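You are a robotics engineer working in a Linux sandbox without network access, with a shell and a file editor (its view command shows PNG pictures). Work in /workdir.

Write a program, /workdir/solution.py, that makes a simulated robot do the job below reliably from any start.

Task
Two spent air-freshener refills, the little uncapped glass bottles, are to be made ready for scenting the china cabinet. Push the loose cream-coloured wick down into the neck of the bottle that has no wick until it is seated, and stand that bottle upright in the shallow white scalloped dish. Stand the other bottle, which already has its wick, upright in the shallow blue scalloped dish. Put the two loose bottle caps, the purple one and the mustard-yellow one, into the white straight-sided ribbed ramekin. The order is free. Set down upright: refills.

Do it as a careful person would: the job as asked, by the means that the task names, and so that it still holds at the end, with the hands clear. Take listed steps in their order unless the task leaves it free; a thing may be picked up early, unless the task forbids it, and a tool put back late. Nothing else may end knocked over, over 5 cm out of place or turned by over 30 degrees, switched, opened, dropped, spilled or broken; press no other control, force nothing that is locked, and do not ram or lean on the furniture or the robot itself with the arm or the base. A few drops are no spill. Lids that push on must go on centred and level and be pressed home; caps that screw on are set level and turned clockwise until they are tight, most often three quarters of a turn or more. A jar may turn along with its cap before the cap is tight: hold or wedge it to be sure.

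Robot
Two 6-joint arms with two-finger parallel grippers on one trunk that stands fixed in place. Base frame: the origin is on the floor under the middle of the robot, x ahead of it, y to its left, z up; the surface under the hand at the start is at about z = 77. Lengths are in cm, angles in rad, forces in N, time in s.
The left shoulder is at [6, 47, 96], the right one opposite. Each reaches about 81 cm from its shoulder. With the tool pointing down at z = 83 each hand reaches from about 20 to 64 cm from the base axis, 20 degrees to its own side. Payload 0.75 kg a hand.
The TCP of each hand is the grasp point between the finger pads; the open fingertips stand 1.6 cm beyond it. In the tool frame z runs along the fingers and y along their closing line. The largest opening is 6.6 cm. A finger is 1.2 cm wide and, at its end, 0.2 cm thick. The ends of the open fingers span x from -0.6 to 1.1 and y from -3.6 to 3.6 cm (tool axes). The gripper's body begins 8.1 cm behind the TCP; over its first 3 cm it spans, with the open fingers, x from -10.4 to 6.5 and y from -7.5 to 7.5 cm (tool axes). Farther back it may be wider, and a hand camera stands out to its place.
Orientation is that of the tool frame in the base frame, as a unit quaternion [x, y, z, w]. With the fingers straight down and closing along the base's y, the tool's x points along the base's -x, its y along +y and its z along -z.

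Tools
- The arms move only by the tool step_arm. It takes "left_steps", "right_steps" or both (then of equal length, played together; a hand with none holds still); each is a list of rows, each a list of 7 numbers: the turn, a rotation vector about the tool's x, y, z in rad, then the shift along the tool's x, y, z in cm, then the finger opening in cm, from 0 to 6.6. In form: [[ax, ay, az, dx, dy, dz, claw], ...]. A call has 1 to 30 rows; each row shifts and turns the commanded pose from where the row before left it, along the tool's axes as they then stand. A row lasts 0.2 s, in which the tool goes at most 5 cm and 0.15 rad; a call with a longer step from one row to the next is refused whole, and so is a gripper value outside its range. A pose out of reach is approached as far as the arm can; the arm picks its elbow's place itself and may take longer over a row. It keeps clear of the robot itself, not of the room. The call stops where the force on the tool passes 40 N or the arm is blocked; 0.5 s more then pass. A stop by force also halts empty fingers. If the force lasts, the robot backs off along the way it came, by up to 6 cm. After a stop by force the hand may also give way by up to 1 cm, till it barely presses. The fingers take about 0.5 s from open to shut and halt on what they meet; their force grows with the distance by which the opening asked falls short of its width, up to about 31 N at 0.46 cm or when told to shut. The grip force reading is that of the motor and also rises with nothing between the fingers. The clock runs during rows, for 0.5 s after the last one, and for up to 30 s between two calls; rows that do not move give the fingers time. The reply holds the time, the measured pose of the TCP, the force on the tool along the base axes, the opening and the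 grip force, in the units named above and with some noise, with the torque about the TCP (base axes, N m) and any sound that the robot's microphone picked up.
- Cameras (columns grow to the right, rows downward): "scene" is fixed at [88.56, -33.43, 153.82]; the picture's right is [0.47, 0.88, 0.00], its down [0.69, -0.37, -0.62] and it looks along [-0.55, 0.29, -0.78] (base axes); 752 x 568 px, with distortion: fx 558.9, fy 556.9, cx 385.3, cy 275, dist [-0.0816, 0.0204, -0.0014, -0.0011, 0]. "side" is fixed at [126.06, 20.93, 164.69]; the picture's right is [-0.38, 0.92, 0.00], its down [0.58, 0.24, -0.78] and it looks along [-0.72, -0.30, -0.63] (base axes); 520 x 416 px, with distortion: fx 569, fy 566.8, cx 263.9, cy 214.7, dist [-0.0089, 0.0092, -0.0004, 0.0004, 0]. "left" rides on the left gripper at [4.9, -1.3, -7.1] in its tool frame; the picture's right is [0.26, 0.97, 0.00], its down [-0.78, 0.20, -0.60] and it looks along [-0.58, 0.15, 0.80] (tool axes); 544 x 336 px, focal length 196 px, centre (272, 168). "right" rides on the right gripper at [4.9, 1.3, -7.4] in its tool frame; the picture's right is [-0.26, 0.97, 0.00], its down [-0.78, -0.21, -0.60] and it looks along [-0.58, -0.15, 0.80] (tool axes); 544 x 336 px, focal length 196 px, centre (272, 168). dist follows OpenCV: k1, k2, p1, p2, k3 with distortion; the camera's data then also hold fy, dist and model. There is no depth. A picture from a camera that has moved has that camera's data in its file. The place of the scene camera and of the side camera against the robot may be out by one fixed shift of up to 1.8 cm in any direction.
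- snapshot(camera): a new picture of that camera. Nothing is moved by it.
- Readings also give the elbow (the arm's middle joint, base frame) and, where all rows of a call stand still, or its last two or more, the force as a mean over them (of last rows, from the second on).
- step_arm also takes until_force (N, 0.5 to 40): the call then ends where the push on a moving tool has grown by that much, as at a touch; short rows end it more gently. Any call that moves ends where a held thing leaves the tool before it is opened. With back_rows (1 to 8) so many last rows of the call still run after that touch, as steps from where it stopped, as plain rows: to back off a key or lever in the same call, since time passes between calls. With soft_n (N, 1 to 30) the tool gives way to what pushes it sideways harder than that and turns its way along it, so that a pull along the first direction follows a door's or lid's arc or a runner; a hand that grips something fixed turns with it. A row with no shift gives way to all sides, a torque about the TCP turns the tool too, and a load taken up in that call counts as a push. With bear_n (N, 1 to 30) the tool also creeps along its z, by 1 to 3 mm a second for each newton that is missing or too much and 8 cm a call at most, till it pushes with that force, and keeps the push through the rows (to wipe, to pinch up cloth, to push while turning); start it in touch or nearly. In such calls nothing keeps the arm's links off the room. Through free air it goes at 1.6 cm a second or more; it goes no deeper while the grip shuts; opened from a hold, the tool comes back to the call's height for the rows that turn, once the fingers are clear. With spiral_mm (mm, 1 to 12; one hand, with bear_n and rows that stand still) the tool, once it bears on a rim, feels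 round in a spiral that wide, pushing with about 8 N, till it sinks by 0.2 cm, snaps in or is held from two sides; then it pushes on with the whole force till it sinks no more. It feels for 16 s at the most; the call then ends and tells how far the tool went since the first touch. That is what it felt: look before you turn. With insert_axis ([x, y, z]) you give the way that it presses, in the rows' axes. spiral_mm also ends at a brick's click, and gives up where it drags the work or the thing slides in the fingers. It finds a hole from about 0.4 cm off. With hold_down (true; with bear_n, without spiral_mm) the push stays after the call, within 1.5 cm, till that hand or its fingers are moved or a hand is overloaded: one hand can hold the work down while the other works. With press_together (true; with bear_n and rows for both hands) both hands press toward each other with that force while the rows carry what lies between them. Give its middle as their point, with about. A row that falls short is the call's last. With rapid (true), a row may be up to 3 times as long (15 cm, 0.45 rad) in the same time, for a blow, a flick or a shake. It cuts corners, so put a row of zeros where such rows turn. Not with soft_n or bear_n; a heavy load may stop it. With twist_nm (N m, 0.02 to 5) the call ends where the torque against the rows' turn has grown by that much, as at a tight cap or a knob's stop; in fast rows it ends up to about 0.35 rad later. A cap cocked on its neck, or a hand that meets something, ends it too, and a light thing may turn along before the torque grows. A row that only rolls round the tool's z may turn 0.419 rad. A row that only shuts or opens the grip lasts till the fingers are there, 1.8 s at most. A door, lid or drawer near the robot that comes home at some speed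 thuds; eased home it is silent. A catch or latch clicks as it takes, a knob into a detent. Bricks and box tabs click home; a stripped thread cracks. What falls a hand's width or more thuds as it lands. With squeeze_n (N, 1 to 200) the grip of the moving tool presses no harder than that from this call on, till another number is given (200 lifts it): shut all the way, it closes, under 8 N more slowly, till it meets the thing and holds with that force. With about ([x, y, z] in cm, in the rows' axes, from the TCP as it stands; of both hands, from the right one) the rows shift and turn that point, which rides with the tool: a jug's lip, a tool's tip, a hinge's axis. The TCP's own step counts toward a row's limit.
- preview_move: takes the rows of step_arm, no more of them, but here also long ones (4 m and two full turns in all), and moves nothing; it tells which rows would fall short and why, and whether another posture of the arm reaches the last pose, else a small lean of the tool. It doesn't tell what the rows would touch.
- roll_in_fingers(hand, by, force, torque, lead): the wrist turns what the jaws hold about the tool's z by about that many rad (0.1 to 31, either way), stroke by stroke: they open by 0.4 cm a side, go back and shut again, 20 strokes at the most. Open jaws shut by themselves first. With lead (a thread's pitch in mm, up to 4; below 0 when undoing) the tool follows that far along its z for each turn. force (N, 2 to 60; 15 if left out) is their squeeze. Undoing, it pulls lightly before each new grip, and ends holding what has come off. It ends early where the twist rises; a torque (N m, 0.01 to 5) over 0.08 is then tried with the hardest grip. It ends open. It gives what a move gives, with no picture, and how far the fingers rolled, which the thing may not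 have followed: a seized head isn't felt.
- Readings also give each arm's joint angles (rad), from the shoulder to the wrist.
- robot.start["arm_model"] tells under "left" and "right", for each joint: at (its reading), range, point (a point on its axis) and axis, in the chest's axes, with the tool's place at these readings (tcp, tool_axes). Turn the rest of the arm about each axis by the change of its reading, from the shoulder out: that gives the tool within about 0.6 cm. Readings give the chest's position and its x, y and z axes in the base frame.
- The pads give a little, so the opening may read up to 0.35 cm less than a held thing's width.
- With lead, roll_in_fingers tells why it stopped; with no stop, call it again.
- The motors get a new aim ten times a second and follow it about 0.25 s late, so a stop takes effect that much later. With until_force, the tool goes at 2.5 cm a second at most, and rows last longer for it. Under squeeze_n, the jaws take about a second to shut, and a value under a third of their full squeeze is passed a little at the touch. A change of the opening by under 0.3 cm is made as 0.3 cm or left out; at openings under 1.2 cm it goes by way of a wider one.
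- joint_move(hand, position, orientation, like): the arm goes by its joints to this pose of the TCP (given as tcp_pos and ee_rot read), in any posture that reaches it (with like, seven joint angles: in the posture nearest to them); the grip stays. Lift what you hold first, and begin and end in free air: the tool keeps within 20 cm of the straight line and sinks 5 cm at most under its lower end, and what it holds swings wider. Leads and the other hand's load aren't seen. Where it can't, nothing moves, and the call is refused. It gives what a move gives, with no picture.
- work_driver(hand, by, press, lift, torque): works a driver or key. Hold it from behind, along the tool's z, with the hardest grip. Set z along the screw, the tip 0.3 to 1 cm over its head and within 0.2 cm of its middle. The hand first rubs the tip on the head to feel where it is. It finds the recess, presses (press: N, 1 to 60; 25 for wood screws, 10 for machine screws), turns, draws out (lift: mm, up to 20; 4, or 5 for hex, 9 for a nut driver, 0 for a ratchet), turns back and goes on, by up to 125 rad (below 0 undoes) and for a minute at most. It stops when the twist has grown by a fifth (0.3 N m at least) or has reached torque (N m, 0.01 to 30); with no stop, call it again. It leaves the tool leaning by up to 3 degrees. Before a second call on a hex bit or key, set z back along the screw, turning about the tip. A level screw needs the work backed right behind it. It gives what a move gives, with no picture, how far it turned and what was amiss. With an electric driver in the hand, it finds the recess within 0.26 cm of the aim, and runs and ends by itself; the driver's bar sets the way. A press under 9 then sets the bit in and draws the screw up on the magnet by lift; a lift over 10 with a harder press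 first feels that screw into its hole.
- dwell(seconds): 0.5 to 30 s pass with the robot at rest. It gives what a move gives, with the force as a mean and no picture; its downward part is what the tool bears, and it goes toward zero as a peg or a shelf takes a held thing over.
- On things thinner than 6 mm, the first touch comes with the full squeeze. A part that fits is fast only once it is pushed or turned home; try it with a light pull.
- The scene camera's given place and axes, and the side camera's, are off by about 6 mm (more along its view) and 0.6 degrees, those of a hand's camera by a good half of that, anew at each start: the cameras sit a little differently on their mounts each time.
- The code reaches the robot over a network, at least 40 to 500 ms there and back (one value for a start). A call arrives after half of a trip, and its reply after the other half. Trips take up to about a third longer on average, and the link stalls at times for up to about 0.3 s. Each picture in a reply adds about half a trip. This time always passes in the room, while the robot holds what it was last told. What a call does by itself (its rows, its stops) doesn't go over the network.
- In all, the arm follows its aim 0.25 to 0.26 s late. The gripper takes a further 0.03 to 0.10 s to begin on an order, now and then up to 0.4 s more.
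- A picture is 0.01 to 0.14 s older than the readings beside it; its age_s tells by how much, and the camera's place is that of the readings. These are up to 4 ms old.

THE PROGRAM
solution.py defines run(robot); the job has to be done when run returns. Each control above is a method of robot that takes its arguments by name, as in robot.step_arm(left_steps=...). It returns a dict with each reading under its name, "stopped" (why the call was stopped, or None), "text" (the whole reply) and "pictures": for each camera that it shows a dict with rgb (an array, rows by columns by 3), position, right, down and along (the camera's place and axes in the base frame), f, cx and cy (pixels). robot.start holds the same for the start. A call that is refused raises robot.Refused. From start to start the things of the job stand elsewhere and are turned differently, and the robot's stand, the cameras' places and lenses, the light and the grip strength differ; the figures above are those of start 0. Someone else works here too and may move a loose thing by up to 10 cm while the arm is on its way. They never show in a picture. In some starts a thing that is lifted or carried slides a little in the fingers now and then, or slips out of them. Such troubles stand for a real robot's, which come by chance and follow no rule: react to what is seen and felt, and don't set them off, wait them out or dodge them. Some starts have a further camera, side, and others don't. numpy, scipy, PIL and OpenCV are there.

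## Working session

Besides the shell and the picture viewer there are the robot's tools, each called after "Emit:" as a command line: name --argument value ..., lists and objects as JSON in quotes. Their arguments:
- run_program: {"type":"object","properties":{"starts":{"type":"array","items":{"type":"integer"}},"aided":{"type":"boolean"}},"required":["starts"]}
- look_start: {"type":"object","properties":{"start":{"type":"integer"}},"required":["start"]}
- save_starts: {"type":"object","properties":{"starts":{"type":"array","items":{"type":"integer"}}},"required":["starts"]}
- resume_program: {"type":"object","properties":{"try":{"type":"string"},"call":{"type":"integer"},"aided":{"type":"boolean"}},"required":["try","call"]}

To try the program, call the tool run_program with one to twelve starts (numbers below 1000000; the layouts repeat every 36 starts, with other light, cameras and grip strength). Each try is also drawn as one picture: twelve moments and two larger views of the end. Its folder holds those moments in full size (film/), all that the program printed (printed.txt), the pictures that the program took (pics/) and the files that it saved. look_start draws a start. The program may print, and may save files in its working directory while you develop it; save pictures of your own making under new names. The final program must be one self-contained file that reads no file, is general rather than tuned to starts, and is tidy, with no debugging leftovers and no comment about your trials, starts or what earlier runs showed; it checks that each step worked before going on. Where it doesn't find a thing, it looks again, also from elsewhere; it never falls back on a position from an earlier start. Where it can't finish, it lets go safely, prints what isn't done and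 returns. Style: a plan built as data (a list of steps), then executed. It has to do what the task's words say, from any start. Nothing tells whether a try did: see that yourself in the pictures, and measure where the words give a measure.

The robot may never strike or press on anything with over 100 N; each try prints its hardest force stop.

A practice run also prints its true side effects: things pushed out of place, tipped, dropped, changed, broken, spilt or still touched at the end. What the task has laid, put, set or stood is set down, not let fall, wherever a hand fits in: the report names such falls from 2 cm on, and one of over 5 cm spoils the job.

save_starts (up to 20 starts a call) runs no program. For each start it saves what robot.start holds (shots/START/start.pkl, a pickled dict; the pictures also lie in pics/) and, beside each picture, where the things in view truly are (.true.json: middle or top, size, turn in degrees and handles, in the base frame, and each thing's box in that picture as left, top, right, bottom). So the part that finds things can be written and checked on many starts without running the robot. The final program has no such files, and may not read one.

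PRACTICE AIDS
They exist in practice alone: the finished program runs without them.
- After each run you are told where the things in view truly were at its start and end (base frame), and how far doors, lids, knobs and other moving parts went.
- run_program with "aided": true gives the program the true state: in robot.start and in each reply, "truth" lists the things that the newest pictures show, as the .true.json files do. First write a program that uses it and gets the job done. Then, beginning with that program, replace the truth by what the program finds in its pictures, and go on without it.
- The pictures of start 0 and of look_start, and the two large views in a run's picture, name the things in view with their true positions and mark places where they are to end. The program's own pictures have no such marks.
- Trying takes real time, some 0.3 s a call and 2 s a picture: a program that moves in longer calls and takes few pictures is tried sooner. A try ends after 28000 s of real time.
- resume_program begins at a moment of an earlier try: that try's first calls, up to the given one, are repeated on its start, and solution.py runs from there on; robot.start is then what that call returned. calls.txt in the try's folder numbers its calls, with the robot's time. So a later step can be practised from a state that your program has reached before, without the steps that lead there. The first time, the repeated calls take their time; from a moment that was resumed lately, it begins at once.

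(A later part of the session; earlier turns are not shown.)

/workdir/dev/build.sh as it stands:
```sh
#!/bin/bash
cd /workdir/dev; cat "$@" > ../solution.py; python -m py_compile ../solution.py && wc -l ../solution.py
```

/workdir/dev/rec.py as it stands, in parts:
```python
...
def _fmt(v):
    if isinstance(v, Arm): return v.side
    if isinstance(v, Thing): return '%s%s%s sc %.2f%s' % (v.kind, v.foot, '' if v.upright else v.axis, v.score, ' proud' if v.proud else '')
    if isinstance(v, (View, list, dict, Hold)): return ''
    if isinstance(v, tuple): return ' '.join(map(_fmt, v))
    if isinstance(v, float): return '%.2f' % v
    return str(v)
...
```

```bash
cd /workdir/dev; grep -n -B9 -A22 'MAKE SAFE' ../runs/021_start32/notes.txt | cut -c1-200 | grep -v 'truth\|grip' | head -40; grep -h ' dab \|thread\|press ' ../runs/021_start3*/notes.txt | cut -c1-220; ./build.sh p1_vision.py p2_arm.py p3_plan.py p4_job.py rec.py
```

```text
194-421 let_go  -> None 
196-425 notice  -> True wicked bottle: bottle[40.47  8.02 77.26] sc 0.90 proud
197-425 carry  -> None wicked bottle right 0.55 blue dish
198-425 best_way bare bottle bottle[ 47.12 -24.24  77.  ] sc 0.57 -> Way(cost=np.float64(1.7814657696170852), arm=<<run_path>.Arm object at 0x7fb4b1f8e120>, tilt=0.9, place=Thing(kind='bottle', foot=a
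199-425 best_way bare bottle bottle[28.7   7.59 77.  ] sc 0.57 -> Way(cost=np.float64(1.786607038491919), arm=<<run_path>.Arm object at 0x7fb4b1f8e120>, tilt=0.9, place=Thing(kind='bottle', foot=array
201-429 notice  -> True bare bottle: bottle[ 44.57 -23.85  79.41][ 0.99 -0.08 -0.12] sc 0.68
202-429 carry TROUBLE the right hand cannot get at the bare bottle
203:429 MAKE SAFE <run_path>.Trouble: the right hand cannot get at the bare bottle
205-481 survey right -> None unseen set()
206-      white dish: white dish[ 69.52 -19.54  77.03] sc 0.75
207-      blue dish: blue dish[40.25  7.43 76.96] sc 0.97
208-      ramekin: ramekin[56.39  7.34 77.04] sc 0.87
209-      purple cap: purple cap[58.12  6.29 78.09] sc 0.77
210-      yellow cap: yellow cap[56.01  7.8  78.17] sc 0.64
211-      bare bottle: bottle[ 44.36 -23.92  79.23][ 1.   -0.04 -0.06] sc 0.57
212-      wicked bottle: bottle[40.42  7.95 77.34] sc 1.19 proud
213-      wick: wick[ 42.32 -17.67  77.35][-0.99  0.16  0.  ] sc 0.99
214-481 best_way bare bottle bottle[ 47.1 -24.2  77. ] sc 0.57 -> Way(cost=np.float64(2.337919151770071), arm=<<run_path>.Arm object at 0x7fb4b1f8e120>, tilt=1.05, place=Thing(kind='bottle', foot=arra
215-481 best_way bare bottle bottle[27.7   7.59 77.  ] sc 0.57 -> Way(cost=np.float64(2.3593616221786116), arm=<<run_path>.Arm object at 0x7fb4b1f8e120>, tilt=1.05, place=Thing(kind='bottle', foot=arr
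217-485 notice  -> True bare bottle: bottle[ 43.5  -23.66  79.02][ 0.98 -0.08  0.18] sc 0.63
218-495 lower False r 47 left -0.07 xy [ 0.11 -0.1 ] Fz 4.2 short -6 -4 -5 -15 -14 -7
221-498 take  -> None bare bottle op 4.06 foot [2.48 0.   1.67] tilt 1.05 q [0.41 0.93 0.99 0.23 1.69 0.46]
224-502 slid_bottle  -> None 
412 dab  -> True [-0.17  0.09  0.  ] MISS 0.03 0.19 offset 0.00 0.00 model 0.07 0.11 z -0.18 bottle [ 43.6  -25.5   76.99] true wick [42.7, -24.8, 87.1] t1 bottle [42.8, -24.8, 80.0] t0
436 dab  -> False [-0.08 -0.05  0.  ] MISS -0.07 0.06 offset -0.03 -0.15 model 0.01 0.02 z -1.42 bottle [ 43.6  -25.5   76.99] true wick [42.8, -24.9, 85.8] t1 bottle [42.8, -24.8, 80.0] t0
445 thread  -> None true wick [42.8, -24.8, 81.6] t0 bottle [42.8, -24.8, 80.0] t0
468 press  -> True true wick [42.8, -24.8, 81.5] t0 bottle [42.8, -24.8, 80.0] t0
605 dab  -> True [0.05 0.26 0.  ] MISS 0.00 0.27 offset 0.00 0.00 model 0.02 0.24 z -0.28 bottle [ 46.36 -22.41  77.  ] true wick [46.4, -21.9, 87.1] t1 bottle [46.3, -22.2, 80.1] t0
624 dab  -> True [-0.02  0.11  0.  ] MISS -0.04 0.10 offset -0.00 -0.21 model -0.02 0.08 z -0.16 bottle [ 46.36 -22.41  77.  ] true wick [46.3, -22.1, 87.1] t0 bottle [46.3, -22.2, 80.0] t0
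645 dab  -> True [-0.1  -0.05  0.  ] MISS -0.09 -0.07 offset 0.03 -0.29 model -0.06 -0.11 z -0.44 bottle [ 46.36 -22.41  77.  ] true wick [46.3, -22.3, 86.8] t1 bottle [46.3, -22.2, 80.1] t1
657 thread  -> None true wick [46.3, -22.2, 81.6] t0 bottle [46.3, -22.2, 80.0] t0
680 press  -> True true wick [46.3, -22.2, 81.5] t0 bottle [46.3, -22.2, 80.0] t0
580 dab  -> True [-0.23  0.27  0.  ] MISS -0.26 0.24 offset 0.00 0.00 model -0.03 0.03 z -0.44 bottle [ 47.43 -24.23  76.82] true wick [47.0, -24.5, 87.1] t1 bottle [47.2, -24.8, 80.0] t0
599 dab  -> True [ 0.02 -0.02  0.  ] MISS 0.02 -0.02 offset 0.20 -0.20 model 0.15 -0.18 z -0.24 bottle [ 47.43 -24.23  76.82] true wick [47.2, -24.7, 87.1] t1 bottle [47.2, -24.8, 80.0] t0
613 thread  -> None true wick [47.3, -24.7, 81.6] t0 bottle [47.2, -24.7, 80.0] t0
637 press  -> True true wick [47.2, -24.7, 81.5] t0 bottle [47.2, -24.7, 80.0] t0
1892 ../solution.py
```

Emit:
run_program --starts '[36,37,38,39,40,41,42,43,44,45]' --aided true

```text
start 36: the program ran to its end; ended at 763 s after 479 calls; force stops 0; side effects: none; picture: runs/022_start36/film.png
truly, at the start (base frame, cm): vanilla refill bottle middle [41.9, -33.4, 80.0], turned -127.0 degrees; white scent dish middle [54.2, -30.1, 78.0], turned -130.0 degrees; lavender refill bottle middle [41.0, -14.0, 80.0], turned -180.0 degrees; blue scent dish middle [28.7, 8.7, 78.0], turned 48.0 degrees; lavender refill cap middle [37.5, -8.9, 79.0], turned 85.0 degrees; ramekin middle [49.7, 14.0, 79.3], turned 26.0 degrees; vanilla refill cap middle [64.9, -29.5, 79.0], turned -120.0 degrees; lavender wick middle [41.0, -14.0, 81.5], turned -180.0 degrees; vanilla wick middle [34.0, -20.0, 77.3], turned -180.0 degrees; warmer switch middle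 [51.5, -58.1, 79.3], turned to -12.0 degrees (shut -12.0, open 12.0); candle warmer middle [58.2, -58.0, 78.7], turned 180.0 degrees; polish lid middle [65.0, -4.0, 80.3], turned -90.0 degrees; silver polish tub middle [65.0, -4.0, 78.8], turned -90.0 degrees; fig candle lid middle [78.0, -42.0, 84.7], turned -95.0 degrees
truly, at the end (base frame, cm): vanilla refill bottle middle [54.6, -29.9, 80.4], turned -124.0 degrees; white scent dish middle [54.2, -30.1, 78.0], turned -130.0 degrees; lavender refill bottle middle [28.8, 9.0, 80.4], turned -121.0 degrees; blue scent dish middle [28.7, 8.7, 78.0], turned 47.0 degrees; lavender refill cap middle [51.1, 13.4, 79.8], turned 112.0 degrees; ramekin middle [49.4, 14.4, 79.3], turned 23.0 degrees; vanilla refill cap middle [48.7, 15.4, 79.8], turned -38.0 degrees; warmer switch middle [51.5, -58.1, 79.3], turned to -12.0 degrees (shut -12.0, open 12.0); serving spoon middle [51.0, 37.0, 78.1], turned -92.0 degrees; vanilla wick middle [54.6, -29.9, 81.9], turned -157.0 degrees; candle warmer middle [58.2, -58.0, 78.7], turned 180.0 degrees; lavender wick middle [28.8, 9.0, 81.9], turned -121.0 degrees
truly, parts that move: warmer switch turns from -12 (shut) to 12 (open) degrees: -12 at the start, -12 to -12 on the way, -12 at the end; lamp button slides from 0 (shut) to 4 (open) mm: -0 at the start, -0 to -0 on the way, -0 at the end
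Done: the purple cap into the ramekin.
Done: the yellow cap into the ramekin.
Done: the wicked bottle into the blue dish.
Done: the wick into the bare bottle.
Done: the bare bottle into the white dish.

start 37: the program ran to its end; ended at 763 s after 462 calls; force stops 0; side effects: none; picture: runs/022_start37/film.png
truly, at the start (base frame, cm): vanilla refill bottle middle [55.1, -33.1, 80.0], turned -179.0 degrees; white scent dish middle [63.4, -20.2, 78.0], turned -74.0 degrees; lavender refill bottle middle [41.0, -14.0, 80.0], turned -180.0 degrees; blue scent dish middle [25.4, 0.9, 78.0], turned -109.0 degrees; lavender refill cap middle [26.6, -15.6, 79.0], turned -134.0 degrees; ramekin middle [52.9, 6.2, 79.3], turned -88.0 degrees; vanilla refill cap middle [45.2, -25.8, 79.0], turned 161.0 degrees; lavender wick middle [41.0, -14.0, 81.5], turned -180.0 degrees; vanilla wick middle [34.0, -20.0, 77.3], turned -180.0 degrees; polish lid middle [65.0, -4.0, 80.3], turned -90.0 degrees; polishing sponge middle [63.5, 10.0, 78.6]; silver polish tub middle [65.0, -4.0, 78.8], turned -90.0 degrees; warmer switch middle [51.5, -58.1, 79.3], turned to -12.0 degrees (shut -12.0, open 12.0); serving spoon middle [51.0, 37.0, 78.1], turned -92.0 degrees; candle warmer middle [58.2, -58.0, 78.7], turned 180.0 degrees
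truly, at the end (base frame, cm): vanilla refill bottle middle [63.6, -19.8, 80.4], turned -135.0 degrees; white scent dish middle [63.4, -20.2, 78.0], turned -74.0 degrees; lavender refill bottle middle [25.5, 1.2, 80.4], turned -152.0 degrees; blue scent dish middle [25.4, 0.9, 78.0], turned -109.0 degrees; lavender refill cap middle [53.6, 5.3, 79.8], turned -102.0 degrees; ramekin middle [52.5, 6.5, 79.3], turned -84.0 degrees; vanilla refill cap middle [51.4, 7.1, 79.8], turned -161.0 degrees; warmer switch middle [51.5, -58.1, 79.3], turned to -12.0 degrees (shut -12.0, open 12.0); serving spoon middle [51.0, 37.0, 78.1], turned -92.0 degrees; candle warmer middle [58.2, -58.0, 78.7], turned 180.0 degrees
truly, parts that move: warmer switch turns from -12 (shut) to 12 (open) degrees: -12 at the start, -12 to -12 on the way, -12 at the end; lamp button slides from 0 (shut) to 4 (open) mm: -0 at the start, -0 to -0 on the way, -0 at the end
Done: the purple cap into the ramekin.
Done: the yellow cap into the ramekin.
Done: the wicked bottle into the blue dish.
Done: the wick into the bare bottle.
Done: the bare bottle into the white dish.

start 38: the program ran to its end; ended at 1193 s after 748 calls; force stops 0; side effects: none; picture: runs/022_start38/film.png
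truly, at the start (base frame, cm): vanilla refill bottle middle [42.0, -37.8, 80.0], turned 91.0 degrees; white scent dish middle [56.9, -11.4, 78.0], turned -92.0 degrees; lavender refill bottle middle [46.0, -14.0, 80.0], turned 180.0 degrees; blue scent dish middle [37.5, 0.2, 78.0], turned -173.0 degrees; lavender refill cap middle [46.5, -8.3, 79.0], turned 48.0 degrees; ramekin middle [57.1, 8.2, 79.3], turned 83.0 degrees; vanilla refill cap middle [66.8, -24.7, 79.0], turned -156.0 degrees; lavender wick middle [46.0, -14.0, 81.5], turned 180.0 degrees; vanilla wick middle [39.0, -20.0, 77.3], turned 180.0 degrees; warmer switch middle [56.5, -58.1, 79.3], turned to -12.0 degrees (shut -12.0, open 12.0); candle warmer middle [63.2, -58.0, 78.7], turned 180.0 degrees; polishing sponge middle [68.5, 10.0, 78.6]; polish lid middle [70.0, -4.0, 80.3], turned -90.0 degrees; silver polish tub middle [70.0, -4.0, 78.8], turned -90.0 degrees; fig candle lid middle [83.0, -42.0, 84.7], turned -95.0 degrees; serving spoon middle [56.0, 37.0, 78.1], turned -92.0 degrees
truly, at the end (base frame, cm): vanilla refill bottle middle [56.9, -11.4, 80.4], turned 61.0 degrees; white scent dish middle [56.9, -11.4, 78.0], turned -92.0 degrees; lavender refill bottle middle [37.6, 0.5, 80.4], turned -161.0 degrees; blue scent dish middle [37.5, 0.2, 78.0], turned -173.0 degrees; lavender refill cap middle [58.5, 8.6, 79.8], turned 139.0 degrees; ramekin middle [56.6, 8.4, 79.3], turned 84.0 degrees; vanilla refill cap middle [55.7, 9.1, 79.8], turned -40.0 degrees; warmer switch middle [56.5, -58.1, 79.3], turned to -12.0 degrees (shut -12.0, open 12.0); serving spoon middle [56.0, 37.0, 78.1], turned -92.0 degrees; candle warmer middle [63.2, -58.0, 78.7], turned 180.0 degrees
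truly, parts that move: warmer switch turns from -12 (shut) to 12 (open) degrees: -12 at the start, -12 to -12 on the way, -12 at the end; lamp button slides from 0 (shut) to 4 (open) mm: -0 at the start, -0 to -0 on the way, -0 at the end
Trouble: the right hand cannot get the yellow cap to its place.
Trouble: the right hand cannot get the yellow cap to its place.
Trouble: the yellow cap did not come to rest where it should.
Done: the purple cap into the ramekin.
Done: the yellow cap into the ramekin.
Done: the wicked bottle into the blue dish.
Done: the wick into the bare bottle.
Done: the bare bottle into the white dish.

start 39: the program ran to its end; ended at 908 s after 556 calls; force stops 0; side effects: none; picture: runs/022_start39/film.png
truly, at the start (base frame, cm): vanilla refill bottle middle [42.4, -33.9, 80.0], turned 52.0 degrees; white scent dish middle [62.8, -24.2, 78.0], turned -84.0 degrees; lavender refill bottle middle [41.0, -14.0, 80.0], turned 180.0 degrees; blue scent dish middle [27.2, 9.8, 78.0], turned -44.0 degrees; lavender refill cap middle [22.5, -11.2, 79.0], turned -172.0 degrees; ramekin middle [43.3, 10.1, 79.3], turned -155.0 degrees; vanilla refill cap middle [49.3, -14.1, 79.0], turned 60.0 degrees; lavender wick middle [41.0, -14.0, 81.5], turned 180.0 degrees; vanilla wick middle [34.0, -20.0, 77.3], turned 180.0 degrees; polish lid middle [65.0, -4.0, 80.3], turned -90.0 degrees; silver polish tub middle [65.0, -4.0, 78.8], turned -90.0 degrees; polishing sponge middle [63.5, 10.0, 78.6]
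truly, at the end (base frame, cm): vanilla refill bottle middle [62.9, -24.0, 80.4], turned -4.0 degrees; white scent dish middle [62.8, -24.2, 78.0], turned -84.0 degrees; lavender refill bottle middle [27.3, 10.3, 80.4], turned 4.0 degrees; blue scent dish middle [27.2, 9.8, 78.0], turned -44.0 degrees; lavender refill cap middle [44.3, 9.1, 79.8], turned -130.0 degrees; ramekin middle [43.3, 10.5, 79.3], turned -160.0 degrees; vanilla refill cap middle [43.6, 12.8, 79.8], turned 59.0 degrees; warmer switch middle [51.5, -58.1, 79.3], turned to -12.0 degrees (shut -12.0, open 12.0); serving spoon middle [51.0, 37.0, 78.1], turned -92.0 degrees; candle warmer middle [58.2, -58.0, 78.7], turned 180.0 degrees; lavender wick middle [27.3, 10.3, 81.9], turned 4.0 degrees
truly, parts that move: warmer switch turns from -12 (shut) to 12 (open) degrees: -12 at the start, -12 to -12 on the way, -12 at the end; lamp button slides from 0 (shut) to 4 (open) mm: -0 at the start, -0 to -0 on the way, -0 at the end
Trouble: the right arm was stopped: stopped in row 9 (right hand): the held thing left the tool; the commanded pose is now the measured one.
While making safe: the wicked bottle is not in the hand.
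Done: the purple cap into the ramekin.
Done: the yellow cap into the ramekin.
Done: the wicked bottle into the blue dish.
Done: the wick into the bare bottle.
Done: the bare bottle into the white dish.

start 40: the program ran to its end; ended at 812 s after 480 calls; force stops 0; side effects: none; picture: runs/022_start40/film.png
truly, at the start (base frame, cm): vanilla refill bottle middle [48.8, -20.0, 80.0], turned 97.0 degrees; white scent dish middle [60.5, -16.8, 78.0], turned 0.0 degrees; lavender refill bottle middle [46.0, -14.0, 80.0], turned -180.0 degrees; blue scent dish middle [38.8, 10.4, 78.0], turned -28.0 degrees; lavender refill cap middle [34.8, -15.5, 79.0], turned 131.0 degrees; ramekin middle [55.9, 7.4, 79.3], turned -109.0 degrees; vanilla refill cap middle [63.6, -38.3, 79.0], turned -92.0 degrees; vanilla wick middle [39.0, -20.0, 77.3], turned -180.0 degrees; lavender wick middle [46.0, -14.0, 81.5], turned -180.0 degrees; warmer switch middle [56.5, -58.1, 79.3], turned to -12.0 degrees (shut -12.0, open 12.0)
truly, at the end (base frame, cm): vanilla refill bottle middle [60.8, -16.7, 80.4], turned 129.0 degrees; white scent dish middle [60.5, -16.8, 78.0], turned 0.0 degrees; lavender refill bottle middle [39.0, 10.5, 80.4], turned -108.0 degrees; blue scent dish middle [38.8, 10.4, 78.0], turned -28.0 degrees; lavender refill cap middle [56.5, 6.0, 79.8], turned 147.0 degrees; ramekin middle [56.0, 7.8, 79.3], turned -111.0 degrees; vanilla refill cap middle [54.9, 8.7, 79.8], turned -41.0 degrees; warmer switch middle [56.5, -58.1, 79.3], turned to -12.0 degrees (shut -12.0, open 12.0); serving spoon middle [56.0, 37.0, 78.1], turned -92.0 degrees; candle warmer middle [63.2, -58.0, 78.7], turned 180.0 degrees
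truly, parts that move: warmer switch turns from -12 (shut) to 12 (open) degrees: -12 at the start, -12 to -12 on the way, -12 at the end; lamp button slides from 0 (shut) to 4 (open) mm: -0 at the start, -0 to -0 on the way, -0 at the end
Done: the purple cap into the ramekin.
Done: the yellow cap into the ramekin.
Done: the wicked bottle into the blue dish.
Done: the wick into the bare bottle.
Done: the bare bottle into the white dish.

start 41: the program ran to its end; ended at 761 s after 435 calls; force stops 0; side effects: none; picture: runs/022_start41/film.png
truly, at the start (base frame, cm): vanilla refill bottle middle [31.6, -38.6, 80.0], turned 120.0 degrees; white scent dish middle [63.5, -18.0, 78.0], turned 29.0 degrees; lavender refill bottle middle [41.0, -14.0, 80.0], turned -180.0 degrees; blue scent dish middle [29.6, 12.4, 78.0], turned -118.0 degrees; lavender refill cap middle [22.8, -18.1, 79.0], turned 52.0 degrees; ramekin middle [40.6, -1.4, 79.3], turned -10.0 degrees; vanilla refill cap middle [49.3, -31.7, 79.0], turned 112.0 degrees; lavender wick middle [41.0, -14.0, 81.5], turned -180.0 degrees; vanilla wick middle [34.0, -20.0, 77.3], turned -180.0 degrees; polish lid middle [65.0, -4.0, 80.3], turned -90.0 degrees; silver polish tub middle [65.0, -4.0, 78.8], turned -90.0 degrees; polishing sponge middle [63.5, 10.0, 78.6]
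truly, at the end (base frame, cm): vanilla refill bottle middle [64.0, -17.9, 80.4], turned 61.0 degrees; white scent dish middle [63.5, -18.0, 78.0], turned 29.0 degrees; lavender refill bottle middle [29.4, 12.9, 80.4], turned 179.0 degrees; blue scent dish middle [29.6, 12.4, 78.0], turned -118.0 degrees; lavender refill cap middle [42.7, 0.0, 79.8], turned 103.0 degrees; ramekin middle [40.9, -1.6, 79.3], turned -11.0 degrees; vanilla refill cap middle [40.5, -2.7, 79.8], turned 147.0 degrees; warmer switch middle [51.5, -58.1, 79.3], turned to -12.0 degrees (shut -12.0, open 12.0); serving spoon middle [51.0, 37.0, 78.1], turned -92.0 degrees; candle warmer middle [58.2, -58.0, 78.7], turned 180.0 degrees; lavender wick middle [29.4, 12.9, 81.9], turned 179.0 degrees
truly, parts that move: warmer switch turns from -12 (shut) to 12 (open) degrees: -12 at the start, -12 to -12 on the way, -12 at the end; lamp button slides from 0 (shut) to 4 (open) mm: -0 at the start, -0 to -0 on the way, -0 at the end
Done: the purple cap into the ramekin.
Done: the yellow cap into the ramekin.
Done: the wicked bottle into the blue dish.
Done: the wick into the bare bottle.
Done: the bare bottle into the white dish.

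start 42: the program ran to its end; ended at 700 s after 372 calls; force stops 0; side effects: none; picture: runs/022_start42/film.png
truly, at the start (base frame, cm): vanilla refill bottle middle [39.6, -32.5, 80.0], turned 61.0 degrees; white scent dish middle [70.7, -18.5, 78.0], turned -70.0 degrees; lavender refill bottle middle [46.0, -14.0, 80.0], turned -180.0 degrees; blue scent dish middle [37.7, 9.4, 78.0], turned 9.0 degrees; lavender refill cap middle [31.0, -20.1, 79.0], turned -42.0 degrees; ramekin middle [55.7, 3.1, 79.3], turned -129.0 degrees; vanilla refill cap middle [50.9, -27.8, 79.0], turned 7.0 degrees; vanilla wick middle [39.0, -20.0, 77.3], turned -180.0 degrees; lavender wick middle [46.0, -14.0, 81.5], turned -180.0 degrees; warmer switch middle [56.5, -58.1, 79.3], turned to -12.0 degrees (shut -12.0, open 12.0)
truly, at the end (base frame, cm): vanilla refill bottle middle [71.3, -18.5, 80.4], turned 20.0 degrees; white scent dish middle [70.7, -18.5, 78.0], turned -70.0 degrees; lavender refill bottle middle [38.4, 9.5, 80.4], turned 115.0 degrees; blue scent dish middle [37.7, 9.4, 78.0], turned 9.0 degrees; lavender refill cap middle [57.6, 3.5, 79.8], turned -81.0 degrees; ramekin middle [56.0, 2.5, 79.3], turned -127.0 degrees; vanilla refill cap middle [55.0, 1.5, 79.8], turned -30.0 degrees; warmer switch middle [56.5, -58.1, 79.3], turned to -12.0 degrees (shut -12.0, open 12.0); serving spoon middle [56.0, 37.0, 78.1], turned -92.0 degrees; candle warmer middle [63.2, -58.0, 78.7], turned 180.0 degrees
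truly, parts that move: warmer switch turns from -12 (shut) to 12 (open) degrees: -12 at the start, -12 to -12 on the way, -12 at the end
Done: the purple cap into the ramekin.
Done: the yellow cap into the ramekin.
Done: the wicked bottle into the blue dish.
Done: the wick into the bare bottle.
Done: the bare bottle into the white dish.

start 43: the program ran to its end; ended at 880 s after 554 calls; force stops 0; side effects: none; picture: runs/022_start43/film.png
truly, at the start (base frame, cm): vanilla refill bottle middle [40.5, -23.4, 80.0], turned 47.0 degrees; white scent dish middle [62.7, -19.4, 78.0], turned -105.0 degrees; lavender refill bottle middle [41.0, -14.0, 80.0], turned 180.0 degrees; blue scent dish middle [47.5, -1.7, 78.0], turned -13.0 degrees; lavender refill cap middle [27.8, -14.7, 79.0], turned -102.0 degrees; ramekin middle [51.9, 10.9, 79.3], turned 88.0 degrees; vanilla refill cap middle [40.8, -31.0, 79.0], turned -16.0 degrees; lavender wick middle [41.0, -14.0, 81.5], turned 180.0 degrees; vanilla wick middle [34.0, -20.0, 77.3], turned 180.0 degrees; warmer switch middle [51.5, -58.1, 79.3], turned to -12.0 degrees (shut -12.0, open 12.0); polishing sponge middle [63.5, 10.0, 78.6]; polish lid middle [65.0, -4.0, 80.3], turned -90.0 degrees; silver polish tub middle [65.0, -4.0, 78.8], turned -90.0 degrees; candle warmer middle [58.2, -58.0, 78.7], turned 180.0 degrees; serving spoon middle [51.0, 37.0, 78.1], turned -92.0 degrees; fig candle lid middle [78.0, -42.0, 84.7], turned -95.0 degrees
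truly, at the end (base frame, cm): vanilla refill bottle middle [63.2, -19.3, 80.4], turned -11.0 degrees; white scent dish middle [62.7, -19.4, 78.0], turned -105.0 degrees; lavender refill bottle middle [48.0, -1.5, 80.4], turned -133.0 degrees; blue scent dish middle [47.5, -1.7, 78.0], turned -13.0 degrees; lavender refill cap middle [53.0, 10.5, 79.8], turned -52.0 degrees; ramekin middle [51.2, 11.5, 79.3], turned 89.0 degrees; vanilla refill cap middle [50.0, 12.4, 79.8], turned 37.0 degrees; warmer switch middle [51.5, -58.1, 79.3], turned to -12.0 degrees (shut -12.0, open 12.0); serving spoon middle [51.0, 37.0, 78.1], turned -92.0 degrees; candle warmer middle [58.2, -58.0, 78.7], turned 180.0 degrees
truly, parts that move: warmer switch turns from -12 (shut) to 12 (open) degrees: -12 at the start, -12 to -12 on the way, -12 at the end; lamp button slides from 0 (shut) to 4 (open) mm: -0 at the start, -0 to -0 on the way, -0 at the end
Done: the purple cap into the ramekin.
Done: the yellow cap into the ramekin.
Done: the wicked bottle into the blue dish.
Done: the wick into the bare bottle.
Done: the bare bottle into the white dish.

start 44: the program ran to its end; ended at 721 s after 463 calls; force stops 0; side effects: none; picture: runs/022_start44/film.png
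truly, at the start (base frame, cm): vanilla refill bottle middle [55.2, -17.1, 80.0], turned 47.0 degrees; white scent dish middle [69.0, -22.5, 78.0], turned 42.0 degrees; lavender refill bottle middle [46.0, -14.0, 80.0], turned 180.0 degrees; blue scent dish middle [34.2, 11.2, 78.0], turned -157.0 degrees; lavender refill cap middle [33.4, -23.4, 79.0], turned 41.0 degrees; ramekin middle [55.9, -4.1, 79.3], turned -38.0 degrees; vanilla refill cap middle [61.9, -36.0, 79.0], turned -95.0 degrees; lavender wick middle [46.0, -14.0, 81.5], turned 180.0 degrees; vanilla wick middle [39.0, -20.0, 77.3], turned 180.0 degrees; polish lid middle [70.0, -4.0, 80.3], turned -90.0 degrees; polishing sponge middle [68.5, 10.0, 78.6]; silver polish tub middle [70.0, -4.0, 78.8], turned -90.0 degrees; serving spoon middle [56.0, 37.0, 78.1], turned -92.0 degrees; warmer switch middle [56.5, -58.1, 79.3], turned to -12.0 degrees (shut -12.0, open 12.0)
truly, at the end (base frame, cm): vanilla refill bottle middle [69.1, -22.5, 80.4], turned -6.0 degrees; white scent dish middle [69.0, -22.5, 78.0], turned 42.0 degrees; lavender refill bottle middle [33.8, 11.1, 80.4], turned 127.0 degrees; blue scent dish middle [34.2, 11.2, 78.0], turned -157.0 degrees; lavender refill cap middle [57.0, -2.9, 79.8], turned 36.0 degrees; ramekin middle [56.3, -4.3, 79.3], turned -39.0 degrees; vanilla refill cap middle [56.0, -5.2, 79.8], turned -83.0 degrees; warmer switch middle [56.5, -58.1, 79.3], turned to -12.0 degrees (shut -12.0, open 12.0); serving spoon middle [56.0, 37.0, 78.1], turned -92.0 degrees; lavender wick middle [33.8, 11.1, 81.9], turned 127.0 degrees; candle warmer middle [63.2, -58.0, 78.7], turned 180.0 degrees
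truly, parts that move: warmer switch turns from -12 (shut) to 12 (open) degrees: -12 at the start, -12 to -12 on the way, -12 at the end; lamp button slides from 0 (shut) to 4 (open) mm: -0 at the start, -0 to -0 on the way, -0 at the end
Done: the purple cap into the ramekin.
Done: the yellow cap into the ramekin.
Done: the wicked bottle into the blue dish.
Done: the wick into the bare bottle.
Done: the bare bottle into the white dish.

start 45: the program ran to its end; ended at 736 s after 412 calls; force stops 0; side effects: none; picture: runs/022_start45/film.png
truly, at the start (base frame, cm): vanilla refill bottle middle [46.4, -29.3, 80.0], turned 156.0 degrees; white scent dish middle [71.2, -18.7, 78.0], turned -18.0 degrees; lavender refill bottle middle [46.0, -14.0, 80.0], turned -180.0 degrees; blue scent dish middle [41.2, 11.9, 78.0], turned -144.0 degrees; lavender refill cap middle [30.8, -5.6, 79.0], turned 152.0 degrees; ramekin middle [58.0, 0.5, 79.3], turned -174.0 degrees; vanilla refill cap middle [59.9, -37.8, 79.0], turned 172.0 degrees; lavender wick middle [46.0, -14.0, 81.5], turned -180.0 degrees; vanilla wick middle [39.0, -20.0, 77.3], turned -180.0 degrees; polish lid middle [70.0, -4.0, 80.3], turned -90.0 degrees; polishing sponge middle [68.5, 10.0, 78.6]; silver polish tub middle [70.0, -4.0, 78.8], turned -90.0 degrees; serving spoon middle [56.0, 37.0, 78.1], turned -92.0 degrees; warmer switch middle [56.5, -58.1, 79.3], turned to -12.0 degrees (shut -12.0, open 12.0)
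truly, at the end (base frame, cm): vanilla refill bottle middle [71.8, -18.2, 80.4], turned 131.0 degrees; white scent dish middle [71.2, -18.7, 78.0], turned -18.0 degrees; lavender refill bottle middle [41.4, 12.1, 80.4], turned 131.0 degrees; blue scent dish middle [41.1, 12.1, 78.0], turned -144.0 degrees; lavender refill cap middle [59.3, 2.4, 79.8], turned 93.0 degrees; ramekin middle [57.6, 0.7, 79.3], turned -171.0 degrees; vanilla refill cap middle [56.5, 0.0, 79.8], turned 144.0 degrees; warmer switch middle [56.5, -58.1, 79.3], turned to -12.0 degrees (shut -12.0, open 12.0); serving spoon middle [56.0, 37.0, 78.1], turned -92.0 degrees; lavender wick middle [41.4, 12.1, 81.9], turned 131.0 degrees; candle warmer middle [63.2, -58.0, 78.7], turned 180.0 degrees
truly, parts that move: warmer switch turns from -12 (shut) to 12 (open) degrees: -12 at the start, -12 to -12 on the way, -12 at the end; lamp button slides from 0 (shut) to 4 (open) mm: -0 at the start, -0 to -0 on the way, -0 at the end
Done: the purple cap into the ramekin.
Done: the yellow cap into the ramekin.
Done: the wicked bottle into the blue dish.
Done: the wick into the bare bottle.
Done: the bare bottle into the white dish.
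```

```bash
cd /workdir/dev; sed -i 's/^    if isinstance(v, (View, list, dict, Hold)): return/    if isinstance(v, (View, list, dict, Hold, Way)): return/' rec.py; grep -v 'best_way\|^      [a-z]\|grip ' ../runs/022_start38/notes.txt | awk '$1>=85 && $1<=440' | cut -c1-190 | head -70
```

```text
98 calibrate  -> None [ 0.    0.22  0.06  3.35  1.34 -0.38] [-0.2   0.31 -0.01]
98 displace [ 0.36 -2.28  0.01]  -> None 
102 notice  -> True purple cap: purple cap[47.3  -9.39 77.36] sc 0.94
111 lower False r 68 left 0.27 xy [ 0.03 -0.18] Fz 6.2 short 41 51 34 24 27
114       truth lavender refill cap [46.3, -8.1, 80.5] 1
114 take  -> None purple cap op 2.40 foot [ 2.91 -0.    2.16] tilt 0.86 q [-0.77  0.99  0.98 -0.91  0.7   1.34]
115       truth lavender refill cap [57.2, 5.9, 84.7] 11
116       truth lavender refill cap [59.5, 8.2, 84.6] 1
118 notice  -> True ramekin: ramekin[57.64  6.96 77.01] sc 0.86
119       truth lavender refill cap [58.9, 8.2, 84.6] 1
120       truth lavender refill cap [58.7, 8.3, 84.2] 0
121       truth lavender refill cap [58.8, 8.3, 83.8] 0
122       truth lavender refill cap [58.8, 8.3, 83.5] 1
124       truth lavender refill cap [58.8, 8.2, 82.7] 1
125       truth lavender refill cap [58.8, 8.2, 82.4] 1
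126       truth lavender refill cap [58.8, 8.2, 82.0] 1
127       truth lavender refill cap [58.8, 8.2, 81.7] 1
128       truth lavender refill cap [58.8, 8.2, 81.3] 1
129       truth lavender refill cap [58.8, 8.2, 80.9] 1
130       truth lavender refill cap [58.8, 8.1, 80.5] 1
131       truth lavender refill cap [58.8, 8.1, 80.1] 1
132       truth lavender refill cap [58.8, 8.2, 79.8] 1
133 lower True r 65 left 1.90 xy [-0.2  -0.16] Fz 9.6 short -19 -20 -14 1 -19 -16 -16 -5 -9 -10 -13 -11 -3 35
137 let_go  -> None 
141 notice  -> True purple cap: purple cap[59.36  6.95 77.81] sc 0.65
141 carry  -> None purple cap left 0.85 ramekin
146 notice  -> True yellow cap: yellow cap[ 67.29 -26.07  77.21] sc 0.91
147       truth vanilla refill cap [65.3, -31.5, 79.0] 1
152 notice  -> False yellow cap: yellow cap[ 67.29 -26.07  77.21] sc 0.46
155 notice  -> True yellow cap: yellow cap[ 65.64 -32.98  77.21] sc 0.93
158 notice  -> True yellow cap: yellow cap[ 65.67 -32.88  77.21] sc 0.91
167 lower False r 61 left -0.15 xy [-0.14  0.05] Fz 5.1 short -4 -7 -3 -10 -15
170       truth vanilla refill cap [65.3, -31.6, 81.0] 0
170 take  -> None yellow cap op 2.40 foot [2.21 0.   2.23] tilt 0.84 q [ 0.44  0.82  1.32 -1.07  0.76  1.68]
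170 carry TROUBLE the right hand cannot get the yellow cap to its place
170 MAKE SAFE <run_path>.Trouble: the right hand cannot get the yellow cap to its place
171       truth vanilla refill cap [65.5, -31.5, 83.8] 0
173       truth vanilla refill cap [65.2, -31.5, 83.4] 0
176       truth vanilla refill cap [65.3, -31.4, 83.0] 1
177       truth vanilla refill cap [65.3, -31.4, 82.7] 0
178       truth vanilla refill cap [65.5, -31.2, 82.6] 1
179       truth vanilla refill cap [65.5, -31.3, 82.2] 1
180       truth vanilla refill cap [65.5, -31.3, 81.8] 1
181       truth vanilla refill cap [65.5, -31.3, 81.4] 1
182       truth vanilla refill cap [65.5, -31.3, 81.0] 1
183       truth vanilla refill cap [65.5, -31.3, 80.6] 1
184       truth vanilla refill cap [65.5, -31.2, 80.3] 1
185       truth vanilla refill cap [65.5, -31.2, 79.9] 1
186       truth vanilla refill cap [65.5, -31.2, 79.5] 1
187       truth vanilla refill cap [65.5, -31.2, 79.0] 1
188 lower True r 62 left 1.56 xy [0.25 0.32] Fz 6.7 short 3 7 40 34 35 36 39 36 42 37 41 34 76
192 let_go  -> None 
243 survey right -> None unseen set()
247 notice  -> True yellow cap: yellow cap[ 66.04 -32.7   77.  ] sc 0.92
256 lower False r 62 left -0.15 xy [-0.2   0.01] Fz 5.8 short -14 -26 -20 -16 -15
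257       truth vanilla refill cap [65.4, -31.4, 79.0] 0
259       truth vanilla refill cap [65.5, -31.4, 81.2] 0
259 take  -> None yellow cap op 2.40 foot [2.   0.   2.09] tilt 0.84 q [ 0.44  0.84  1.29 -1.07  0.77  1.67]
259 carry TROUBLE the right hand cannot get the yellow cap to its place
259 MAKE SAFE <run_path>.Trouble: the right hand cannot get the yellow cap to its place
260       truth vanilla refill cap [65.7, -31.3, 84.0] 0
262       truth vanilla refill cap [65.5, -31.2, 83.5] 1
265       truth vanilla refill cap [65.6, -31.1, 83.0] 1
266       truth vanilla refill cap [65.6, -31.1, 82.7] 1
267       truth vanilla refill cap [65.6, -31.2, 82.4] 1
268       truth vanilla refill cap [65.6, -31.2, 82.0] 1
269       truth vanilla refill cap [65.7, -31.1, 81.6] 1
270       truth vanilla refill cap [65.7, -31.1, 81.2] 1
271       truth vanilla refill cap [65.7, -31.1, 80.8] 1
272       truth vanilla refill cap [65.7, -31.1, 80.4] 1
```

```bash
cd /workdir/dev; grep -B12 -A45 'MAKE SAFE' ../runs/022_start39/notes.txt | grep -v 'best_way\|grip ' | cut -c1-200 | head -50
```

```text
183 carry  -> None yellow cap right 0.85 ramekin
187 notice  -> True wicked bottle: bottle[ 42.01 -14.14  76.88] sc 1.05 proud
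201 lower False r 49 left 0.13 xy [-0.12  0.13] Fz 6.3 short 16 10 12 9 17 12 13 8 13 13
202       truth lavender refill bottle [40.7, -13.9, 80.1] 0
204       truth lavender refill bottle [40.5, -14.0, 81.9] 1
204 take  -> None wicked bottle op 3.85 foot [ 1.   -0.    2.43] tilt 0.35 q [ 0.66  0.51  1.74  0.37  0.66 -0.96]
205       truth lavender refill bottle [33.9, -12.8, 78.9] 107
205   !! step_arm ['stopped in row 9 (right hand): the held thing left the tool; the commanded pose is now the measured one']
205 carry TROUBLE the right arm was stopped: stopped in row 9 (right hand): the held thing left the tool; the commanded pose is now the measured one
205 MAKE SAFE <run_path>.Trouble: the right arm was stopped: stopped in row 9 (right hand): the held thing left the tool; the commanded pose is now the measured one
259 survey right -> None unseen set()
      white dish: white dish[ 63.75 -24.45  77.05] sc 0.88
      blue dish: blue dish[28.52  9.65 76.78] sc 0.99
      ramekin: ramekin[44.49 10.35 76.82] sc 0.90
      purple cap: purple cap[45.51  9.23 77.66] sc 0.82
      yellow cap: yellow cap[44.82 12.95 77.55] sc 0.48
      bare bottle: bottle[ 43.34 -34.06  76.94] sc 1.54
      wicked bottle: bottle[ 35.53 -10.14  79.91][-0.19 -0.93 -0.31] sc 0.61 proud
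      wick: wick[ 35.07 -24.23  77.4 ][0.01 1.   0.  ] sc 0.99
264 notice  -> True wicked bottle: bottle[ 35.71 -10.    79.83][-0.23 -0.93 -0.28] sc 0.69 proud
274 lower False r 45 left -0.06 xy [ 0.12 -0.14] Fz 3.5 short -15 2 4 4 -19 -6
277       truth lavender refill bottle [33.8, -12.9, 80.7] 107
277 take  -> None wicked bottle op 4.08 foot [ 2.62 -0.    1.53] tilt 1.20 q [0.71 0.38 2.12 1.26 0.38 1.36]
278       truth lavender refill bottle [37.0, -10.2, 84.5] 20
279       truth lavender refill bottle [37.1, -9.9, 84.5] 15
281 slid_bottle  -> None 
282       truth lavender refill bottle [37.1, -10.1, 84.1] 15
283       truth lavender refill bottle [37.1, -10.0, 83.8] 14
284       truth lavender refill bottle [37.1, -9.9, 83.4] 14
285       truth lavender refill bottle [37.1, -9.9, 83.0] 14
286       truth lavender refill bottle [37.1, -9.9, 82.6] 14
287       truth lavender refill bottle [37.1, -9.9, 82.2] 14
288       truth lavender refill bottle [37.1, -9.9, 81.8] 15
289       truth lavender refill bottle [37.1, -9.9, 81.5] 14
290       truth lavender refill bottle [37.2, -9.9, 81.0] 15
291       truth lavender refill bottle [37.1, -9.9, 80.6] 15
293 lower True r 49 left 1.67 xy [-0.02  0.14] Fz 13.3 short -14 -6 -4 -4 -4 -8 -10 1 -11 -7 8 47
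295 slid_bottle  -> None 
296       truth lavender refill bottle [36.5, -9.8, 80.0] 0
299 let_go  -> None 
303 notice  -> True wicked bottle: bottle[37.45 -9.94 77.  ] sc 1.07 proud
303 carry  -> None wicked bottle right 1.2 bottle[ 37.46 -10.2   77.  ] sc 0.61 proud
307 notice  -> True wicked bottle: bottle[37.48 -9.98 77.  ] sc 1.08 proud
321 lower False r 49 left 0.10 xy [-0.01  0.17] Fz 5.0 short 7 -0 12 4 5 10 5 5 9 10
```

```bash
cd /workdir/dev; grep -v 'truth\|^      [a-z]\|grip ' ../runs/022_start38/notes.txt | awk '$1>=141 && $1<=520' | sed 's/Way(cost.*) \([0-9]\)/\1/' | cut -c1-190 | head -60
```

```text
141 notice  -> True purple cap: purple cap[59.36  6.95 77.81] sc 0.65
141 carry  -> None purple cap left 0.85 ramekin
141 best_way yellow cap ramekin -> 4.69 right 0.85
146 notice  -> True yellow cap: yellow cap[ 67.29 -26.07  77.21] sc 0.91
152 notice  -> False yellow cap: yellow cap[ 67.29 -26.07  77.21] sc 0.46
155 notice  -> True yellow cap: yellow cap[ 65.64 -32.98  77.21] sc 0.93
158 notice  -> True yellow cap: yellow cap[ 65.67 -32.88  77.21] sc 0.91
167 lower False r 61 left -0.15 xy [-0.14  0.05] Fz 5.1 short -4 -7 -3 -10 -15
170 take  -> None yellow cap op 2.40 foot [2.21 0.   2.23] tilt 0.84 q [ 0.44  0.82  1.32 -1.07  0.76  1.68]
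170 carry TROUBLE the right hand cannot get the yellow cap to its place
170 MAKE SAFE <run_path>.Trouble: the right hand cannot get the yellow cap to its place
188 lower True r 62 left 1.56 xy [0.25 0.32] Fz 6.7 short 3 7 40 34 35 36 39 36 42 37 41 34 76
192 let_go  -> None 
243 survey right -> None unseen set()
243 best_way yellow cap ramekin -> 4.97 right 0.85
247 notice  -> True yellow cap: yellow cap[ 66.04 -32.7   77.  ] sc 0.92
256 lower False r 62 left -0.15 xy [-0.2   0.01] Fz 5.8 short -14 -26 -20 -16 -15
259 take  -> None yellow cap op 2.40 foot [2.   0.   2.09] tilt 0.84 q [ 0.44  0.84  1.29 -1.07  0.77  1.67]
259 carry TROUBLE the right hand cannot get the yellow cap to its place
259 MAKE SAFE <run_path>.Trouble: the right hand cannot get the yellow cap to its place
277 lower True r 62 left 1.48 xy [0.26 0.26] Fz 8.8 short -5 5 14 13 13 13 11 12 14 20 17 28 69
281 let_go  -> None 
332 survey right -> None unseen set()
332 best_way wicked bottle blue dish -> 0.85 right 0.15
336 notice  -> True wicked bottle: bottle[ 46.75 -14.98  77.03] sc 1.07 proud
350 lower False r 52 left 0.02 xy [-0.    0.16] Fz 6.0 short -10 5 11 12 3 11 3 -1 2 2
353 take  -> None wicked bottle op 3.86 foot [ 0.43 -0.    2.39] tilt 0.15 q [0.67 0.65 1.45 0.   0.9  0.01]
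356 slid_bottle  -> None 
356 notice  -> True blue dish: blue dish[38.65 -0.53 76.92] sc 1.00
369 lower True r 57 left 1.59 xy [-0.08  0.18] Fz 12.3 short -19 -3 -4 -3 -3 -9 -6 -7 -5 -12 5 42
371 slid_bottle  -> None 
375 let_go  -> None 
379 notice  -> True wicked bottle: bottle[38.71 -0.24 77.32] sc 0.87 proud
379 carry  -> None wicked bottle right 0.15 blue dish
383 notice  -> True wick: wick[ 39.49 -24.91  77.54][0.01 1.   0.  ] sc 0.99
400 lower True r 43 left 1.14 xy [ 0.04 -0.06] Fz 11.1 short -18 -10 -7 -10 -5 -9 -8 -4 -2 -7 -11 1 29
405 take  -> None wick op 0.49 foot [3.57 0.08 3.62] tilt 1.04 q [ 0.83  0.75  1.39 -0.34  1.42 -0.6 ]
408 notice  -> True bare bottle: bottle[ 42.19 -38.74  77.02] sc 0.50
414 wick_slide  -> 0.00 
414 aim  -> [-0.27  0.3   2.42  1.63  0.96 -2.66] bottle[ 42.34 -38.63  76.93] sc 0.80
435 lower False r 36 left 0.11 xy [-0.05  0.11] Fz 4.5 short 1 -8 -6 -6 -6 -10 -2 -7 -4 -2 -5 -10 -12 -6 -7 -1 11
437 dab  -> False [-0.1  0.   0. ] MISS -0.06 0.09 offset 0.00 0.00 model 0.04 0.13 z -1.14 bottle [ 42.34 -38.63  76.93] true wick [41.9, -37.8, 86.2] t1 bottle [42.0, -37.8, 80.0] t0
445 lower False r 36 left -0.09 xy [-0.21  0.1 ] Fz 5.7 short 2 1 -5 -7 -6 -7 -5 -9
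447 thread  -> None true wick [41.9, -37.8, 81.6] t0 bottle [42.0, -37.8, 80.0] t0
450 notice  -> True bare bottle: bottle[ 42.25 -38.71  76.93] sc 1.13 proud
463 lower True r 37 left 1.48 xy [ 0.19 -0.09] Fz 10.0 short 5 1 -2 5 -2 2 2 1 -3 11 37
465   !! step_arm ['heard: snap']
469 press  -> True true wick [42.0, -37.8, 81.5] t0 bottle [42.0, -37.8, 80.0] t0
472 notice  -> True bare bottle: bottle[ 42.28 -38.67  76.93] sc 1.17 proud
472 press_home  -> None seated True true wick [42.0, -37.8, 81.5] t0 bottle [42.0, -37.8, 80.0] t0
472 best_way bare bottle white dish -> 1.64 right 0.35
476 notice  -> True bare bottle: bottle[ 42.27 -38.68  76.93] sc 1.09 proud
490 lower False r 37 left -0.00 xy [0.02 0.13] Fz 5.4 short 8 -1 5 12 9 3 0 -2 -5 -0
493 take  -> None bare bottle op 3.97 foot [ 0.94 -0.    2.32] tilt 0.35 q [ 0.07  0.27  2.16  0.55  0.6  -1.49]
496 slid_bottle  -> None 
496 notice  -> True white dish: white dish[ 57.54 -12.64  76.94] sc 1.00
509 lower True r 62 left 1.66 xy [0.11 0.07] Fz 10.3 short -57 -37 -16 -13 -16 -13 -13 -11 0 -2 10 48
511 slid_bottle  -> None 
515 let_go  -> None 
519 notice  -> True bare bottle: bottle[ 57.83 -12.54  77.34] sc 0.75 proud
```

```bash
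cd /workdir/dev; grep -v '^      [a-z]\|grip ' ../runs/022_start38/notes.txt | awk '$1>=519' | sed 's/Way(cost.*) \([0-9]\)/\1/' | awk '!/truth/ || NR%3==0' | cut -c1-170 | head -48
```

```text
519 notice  -> True bare bottle: bottle[ 57.83 -12.54  77.34] sc 0.75 proud
519 carry  -> None bare bottle right 0.35 white dish
519 best_way yellow cap ramekin -> 4.99 right 0.85
523 notice  -> True yellow cap: yellow cap[ 66.31 -32.46  76.97] sc 0.91
532 lower False r 62 left 0.03 xy [-0.12  0.06] Fz 5.2 short 12 9 2 0 3
535       truth vanilla refill cap [65.8, -31.1, 81.0] 0
535 take  -> None yellow cap op 2.38 foot [ 2.38 -0.    2.25] tilt 0.85 q [ 0.44  0.85  1.28 -1.07  0.77  1.67]
538 notice  -> True ramekin: ramekin[58.54  7.23 77.  ] sc 0.99
544 lower True r 74 left 6.00 xy [ 0.23 -0.01] Fz 10.3 short -34 -9 25 64 101
544 carry TROUBLE the yellow cap did not come to rest where it should
544 MAKE SAFE <run_path>.Trouble: the yellow cap did not come to rest where it should
545       truth vanilla refill cap [56.6, 7.4, 85.4] 3
551       truth vanilla refill cap [66.0, -31.0, 82.0] 4
554       truth vanilla refill cap [66.0, -31.0, 80.8] 4
558       truth vanilla refill cap [66.2, -31.0, 79.4] 4
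560 lower True r 62 left 2.39 xy [0.38 0.03] Fz 8.3 short 23 19 21 19 20 19 19 35 37 42 79
564 let_go  -> None 
615 survey right -> None unseen set()
615 best_way yellow cap ramekin -> 5.02 right 0.85
615 best_way yellow cap yellow cap[30. -9. 77.] sc 0.91 -> 0.77 right 0.35
615 best_way yellow cap ramekin yellow cap[30. -9. 77.] sc 0.91 -> 1.49 left 0.35
619 notice  -> True yellow cap: yellow cap[ 66.94 -32.46  76.98] sc 0.92
628 lower False r 63 left 0.08 xy [-0.08  0.17] Fz 5.5 short -14 -5 6 8 8
631 take  -> None yellow cap op 2.43 foot [ 1.14 -0.    3.1 ] tilt 0.35 q [ 0.24  0.89  0.97 -0.    0.93  0.  ]
632       truth vanilla refill cap [29.2, -8.5, 83.4] 0
637       truth vanilla refill cap [29.1, -8.3, 82.3] 0
640       truth vanilla refill cap [29.2, -8.2, 81.2] 0
643       truth vanilla refill cap [29.1, -8.2, 80.0] 0
647 lower True r 45 left 1.33 xy [-0.02  0.22] Fz 13.5 short -8 -6 -3 -1 -1 -1 -1 -0 4 -3 -1 20 55
651 let_go  -> None 
655 notice  -> True yellow cap: yellow cap[29.96 -8.75 77.  ] sc 0.90
655 carry  -> None yellow cap right 0.35 yellow cap[30. -9. 77.] sc 0.91
655 best_way yellow cap ramekin -> 1.50 left 0.35
660 notice  -> True yellow cap: yellow cap[ 29.81 -10.04  77.  ] sc 0.90
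669 lower False r 59 left 0.13 xy [0.08 0.1 ] Fz 5.9 short 13 11 5 7 13
672 take  -> None yellow cap op 2.40 foot [ 0.74 -0.    2.97] tilt 0.34 q [-1.16  0.78  1.21 -0.    0.8   0.01]
673       truth vanilla refill cap [56.6, 8.9, 85.0] 0
675 notice  -> True ramekin: ramekin[57.52  6.97 76.98] sc 0.94
677       truth vanilla refill cap [55.7, 9.0, 84.7] 0
681       truth vanilla refill cap [55.9, 8.9, 83.3] 0
684       truth vanilla refill cap [55.8, 8.9, 82.1] 0
687       truth vanilla refill cap [55.9, 8.9, 81.0] 0
691 lower True r 62 left 1.62 xy [ 0.12 -0.01] Fz 6.9 short -18 -8 11 -7 -6 4 7 -10 -8 1 -0 12 13 19 47
694       truth vanilla refill cap [55.7, 9.1, 79.8] 0
695 let_go  -> None 
699 notice  -> True yellow cap: yellow cap[56.26  7.89 77.78] sc 0.63
699 carry  -> None yellow cap left 0.35 ramekin
747 survey right -> None unseen set()
```

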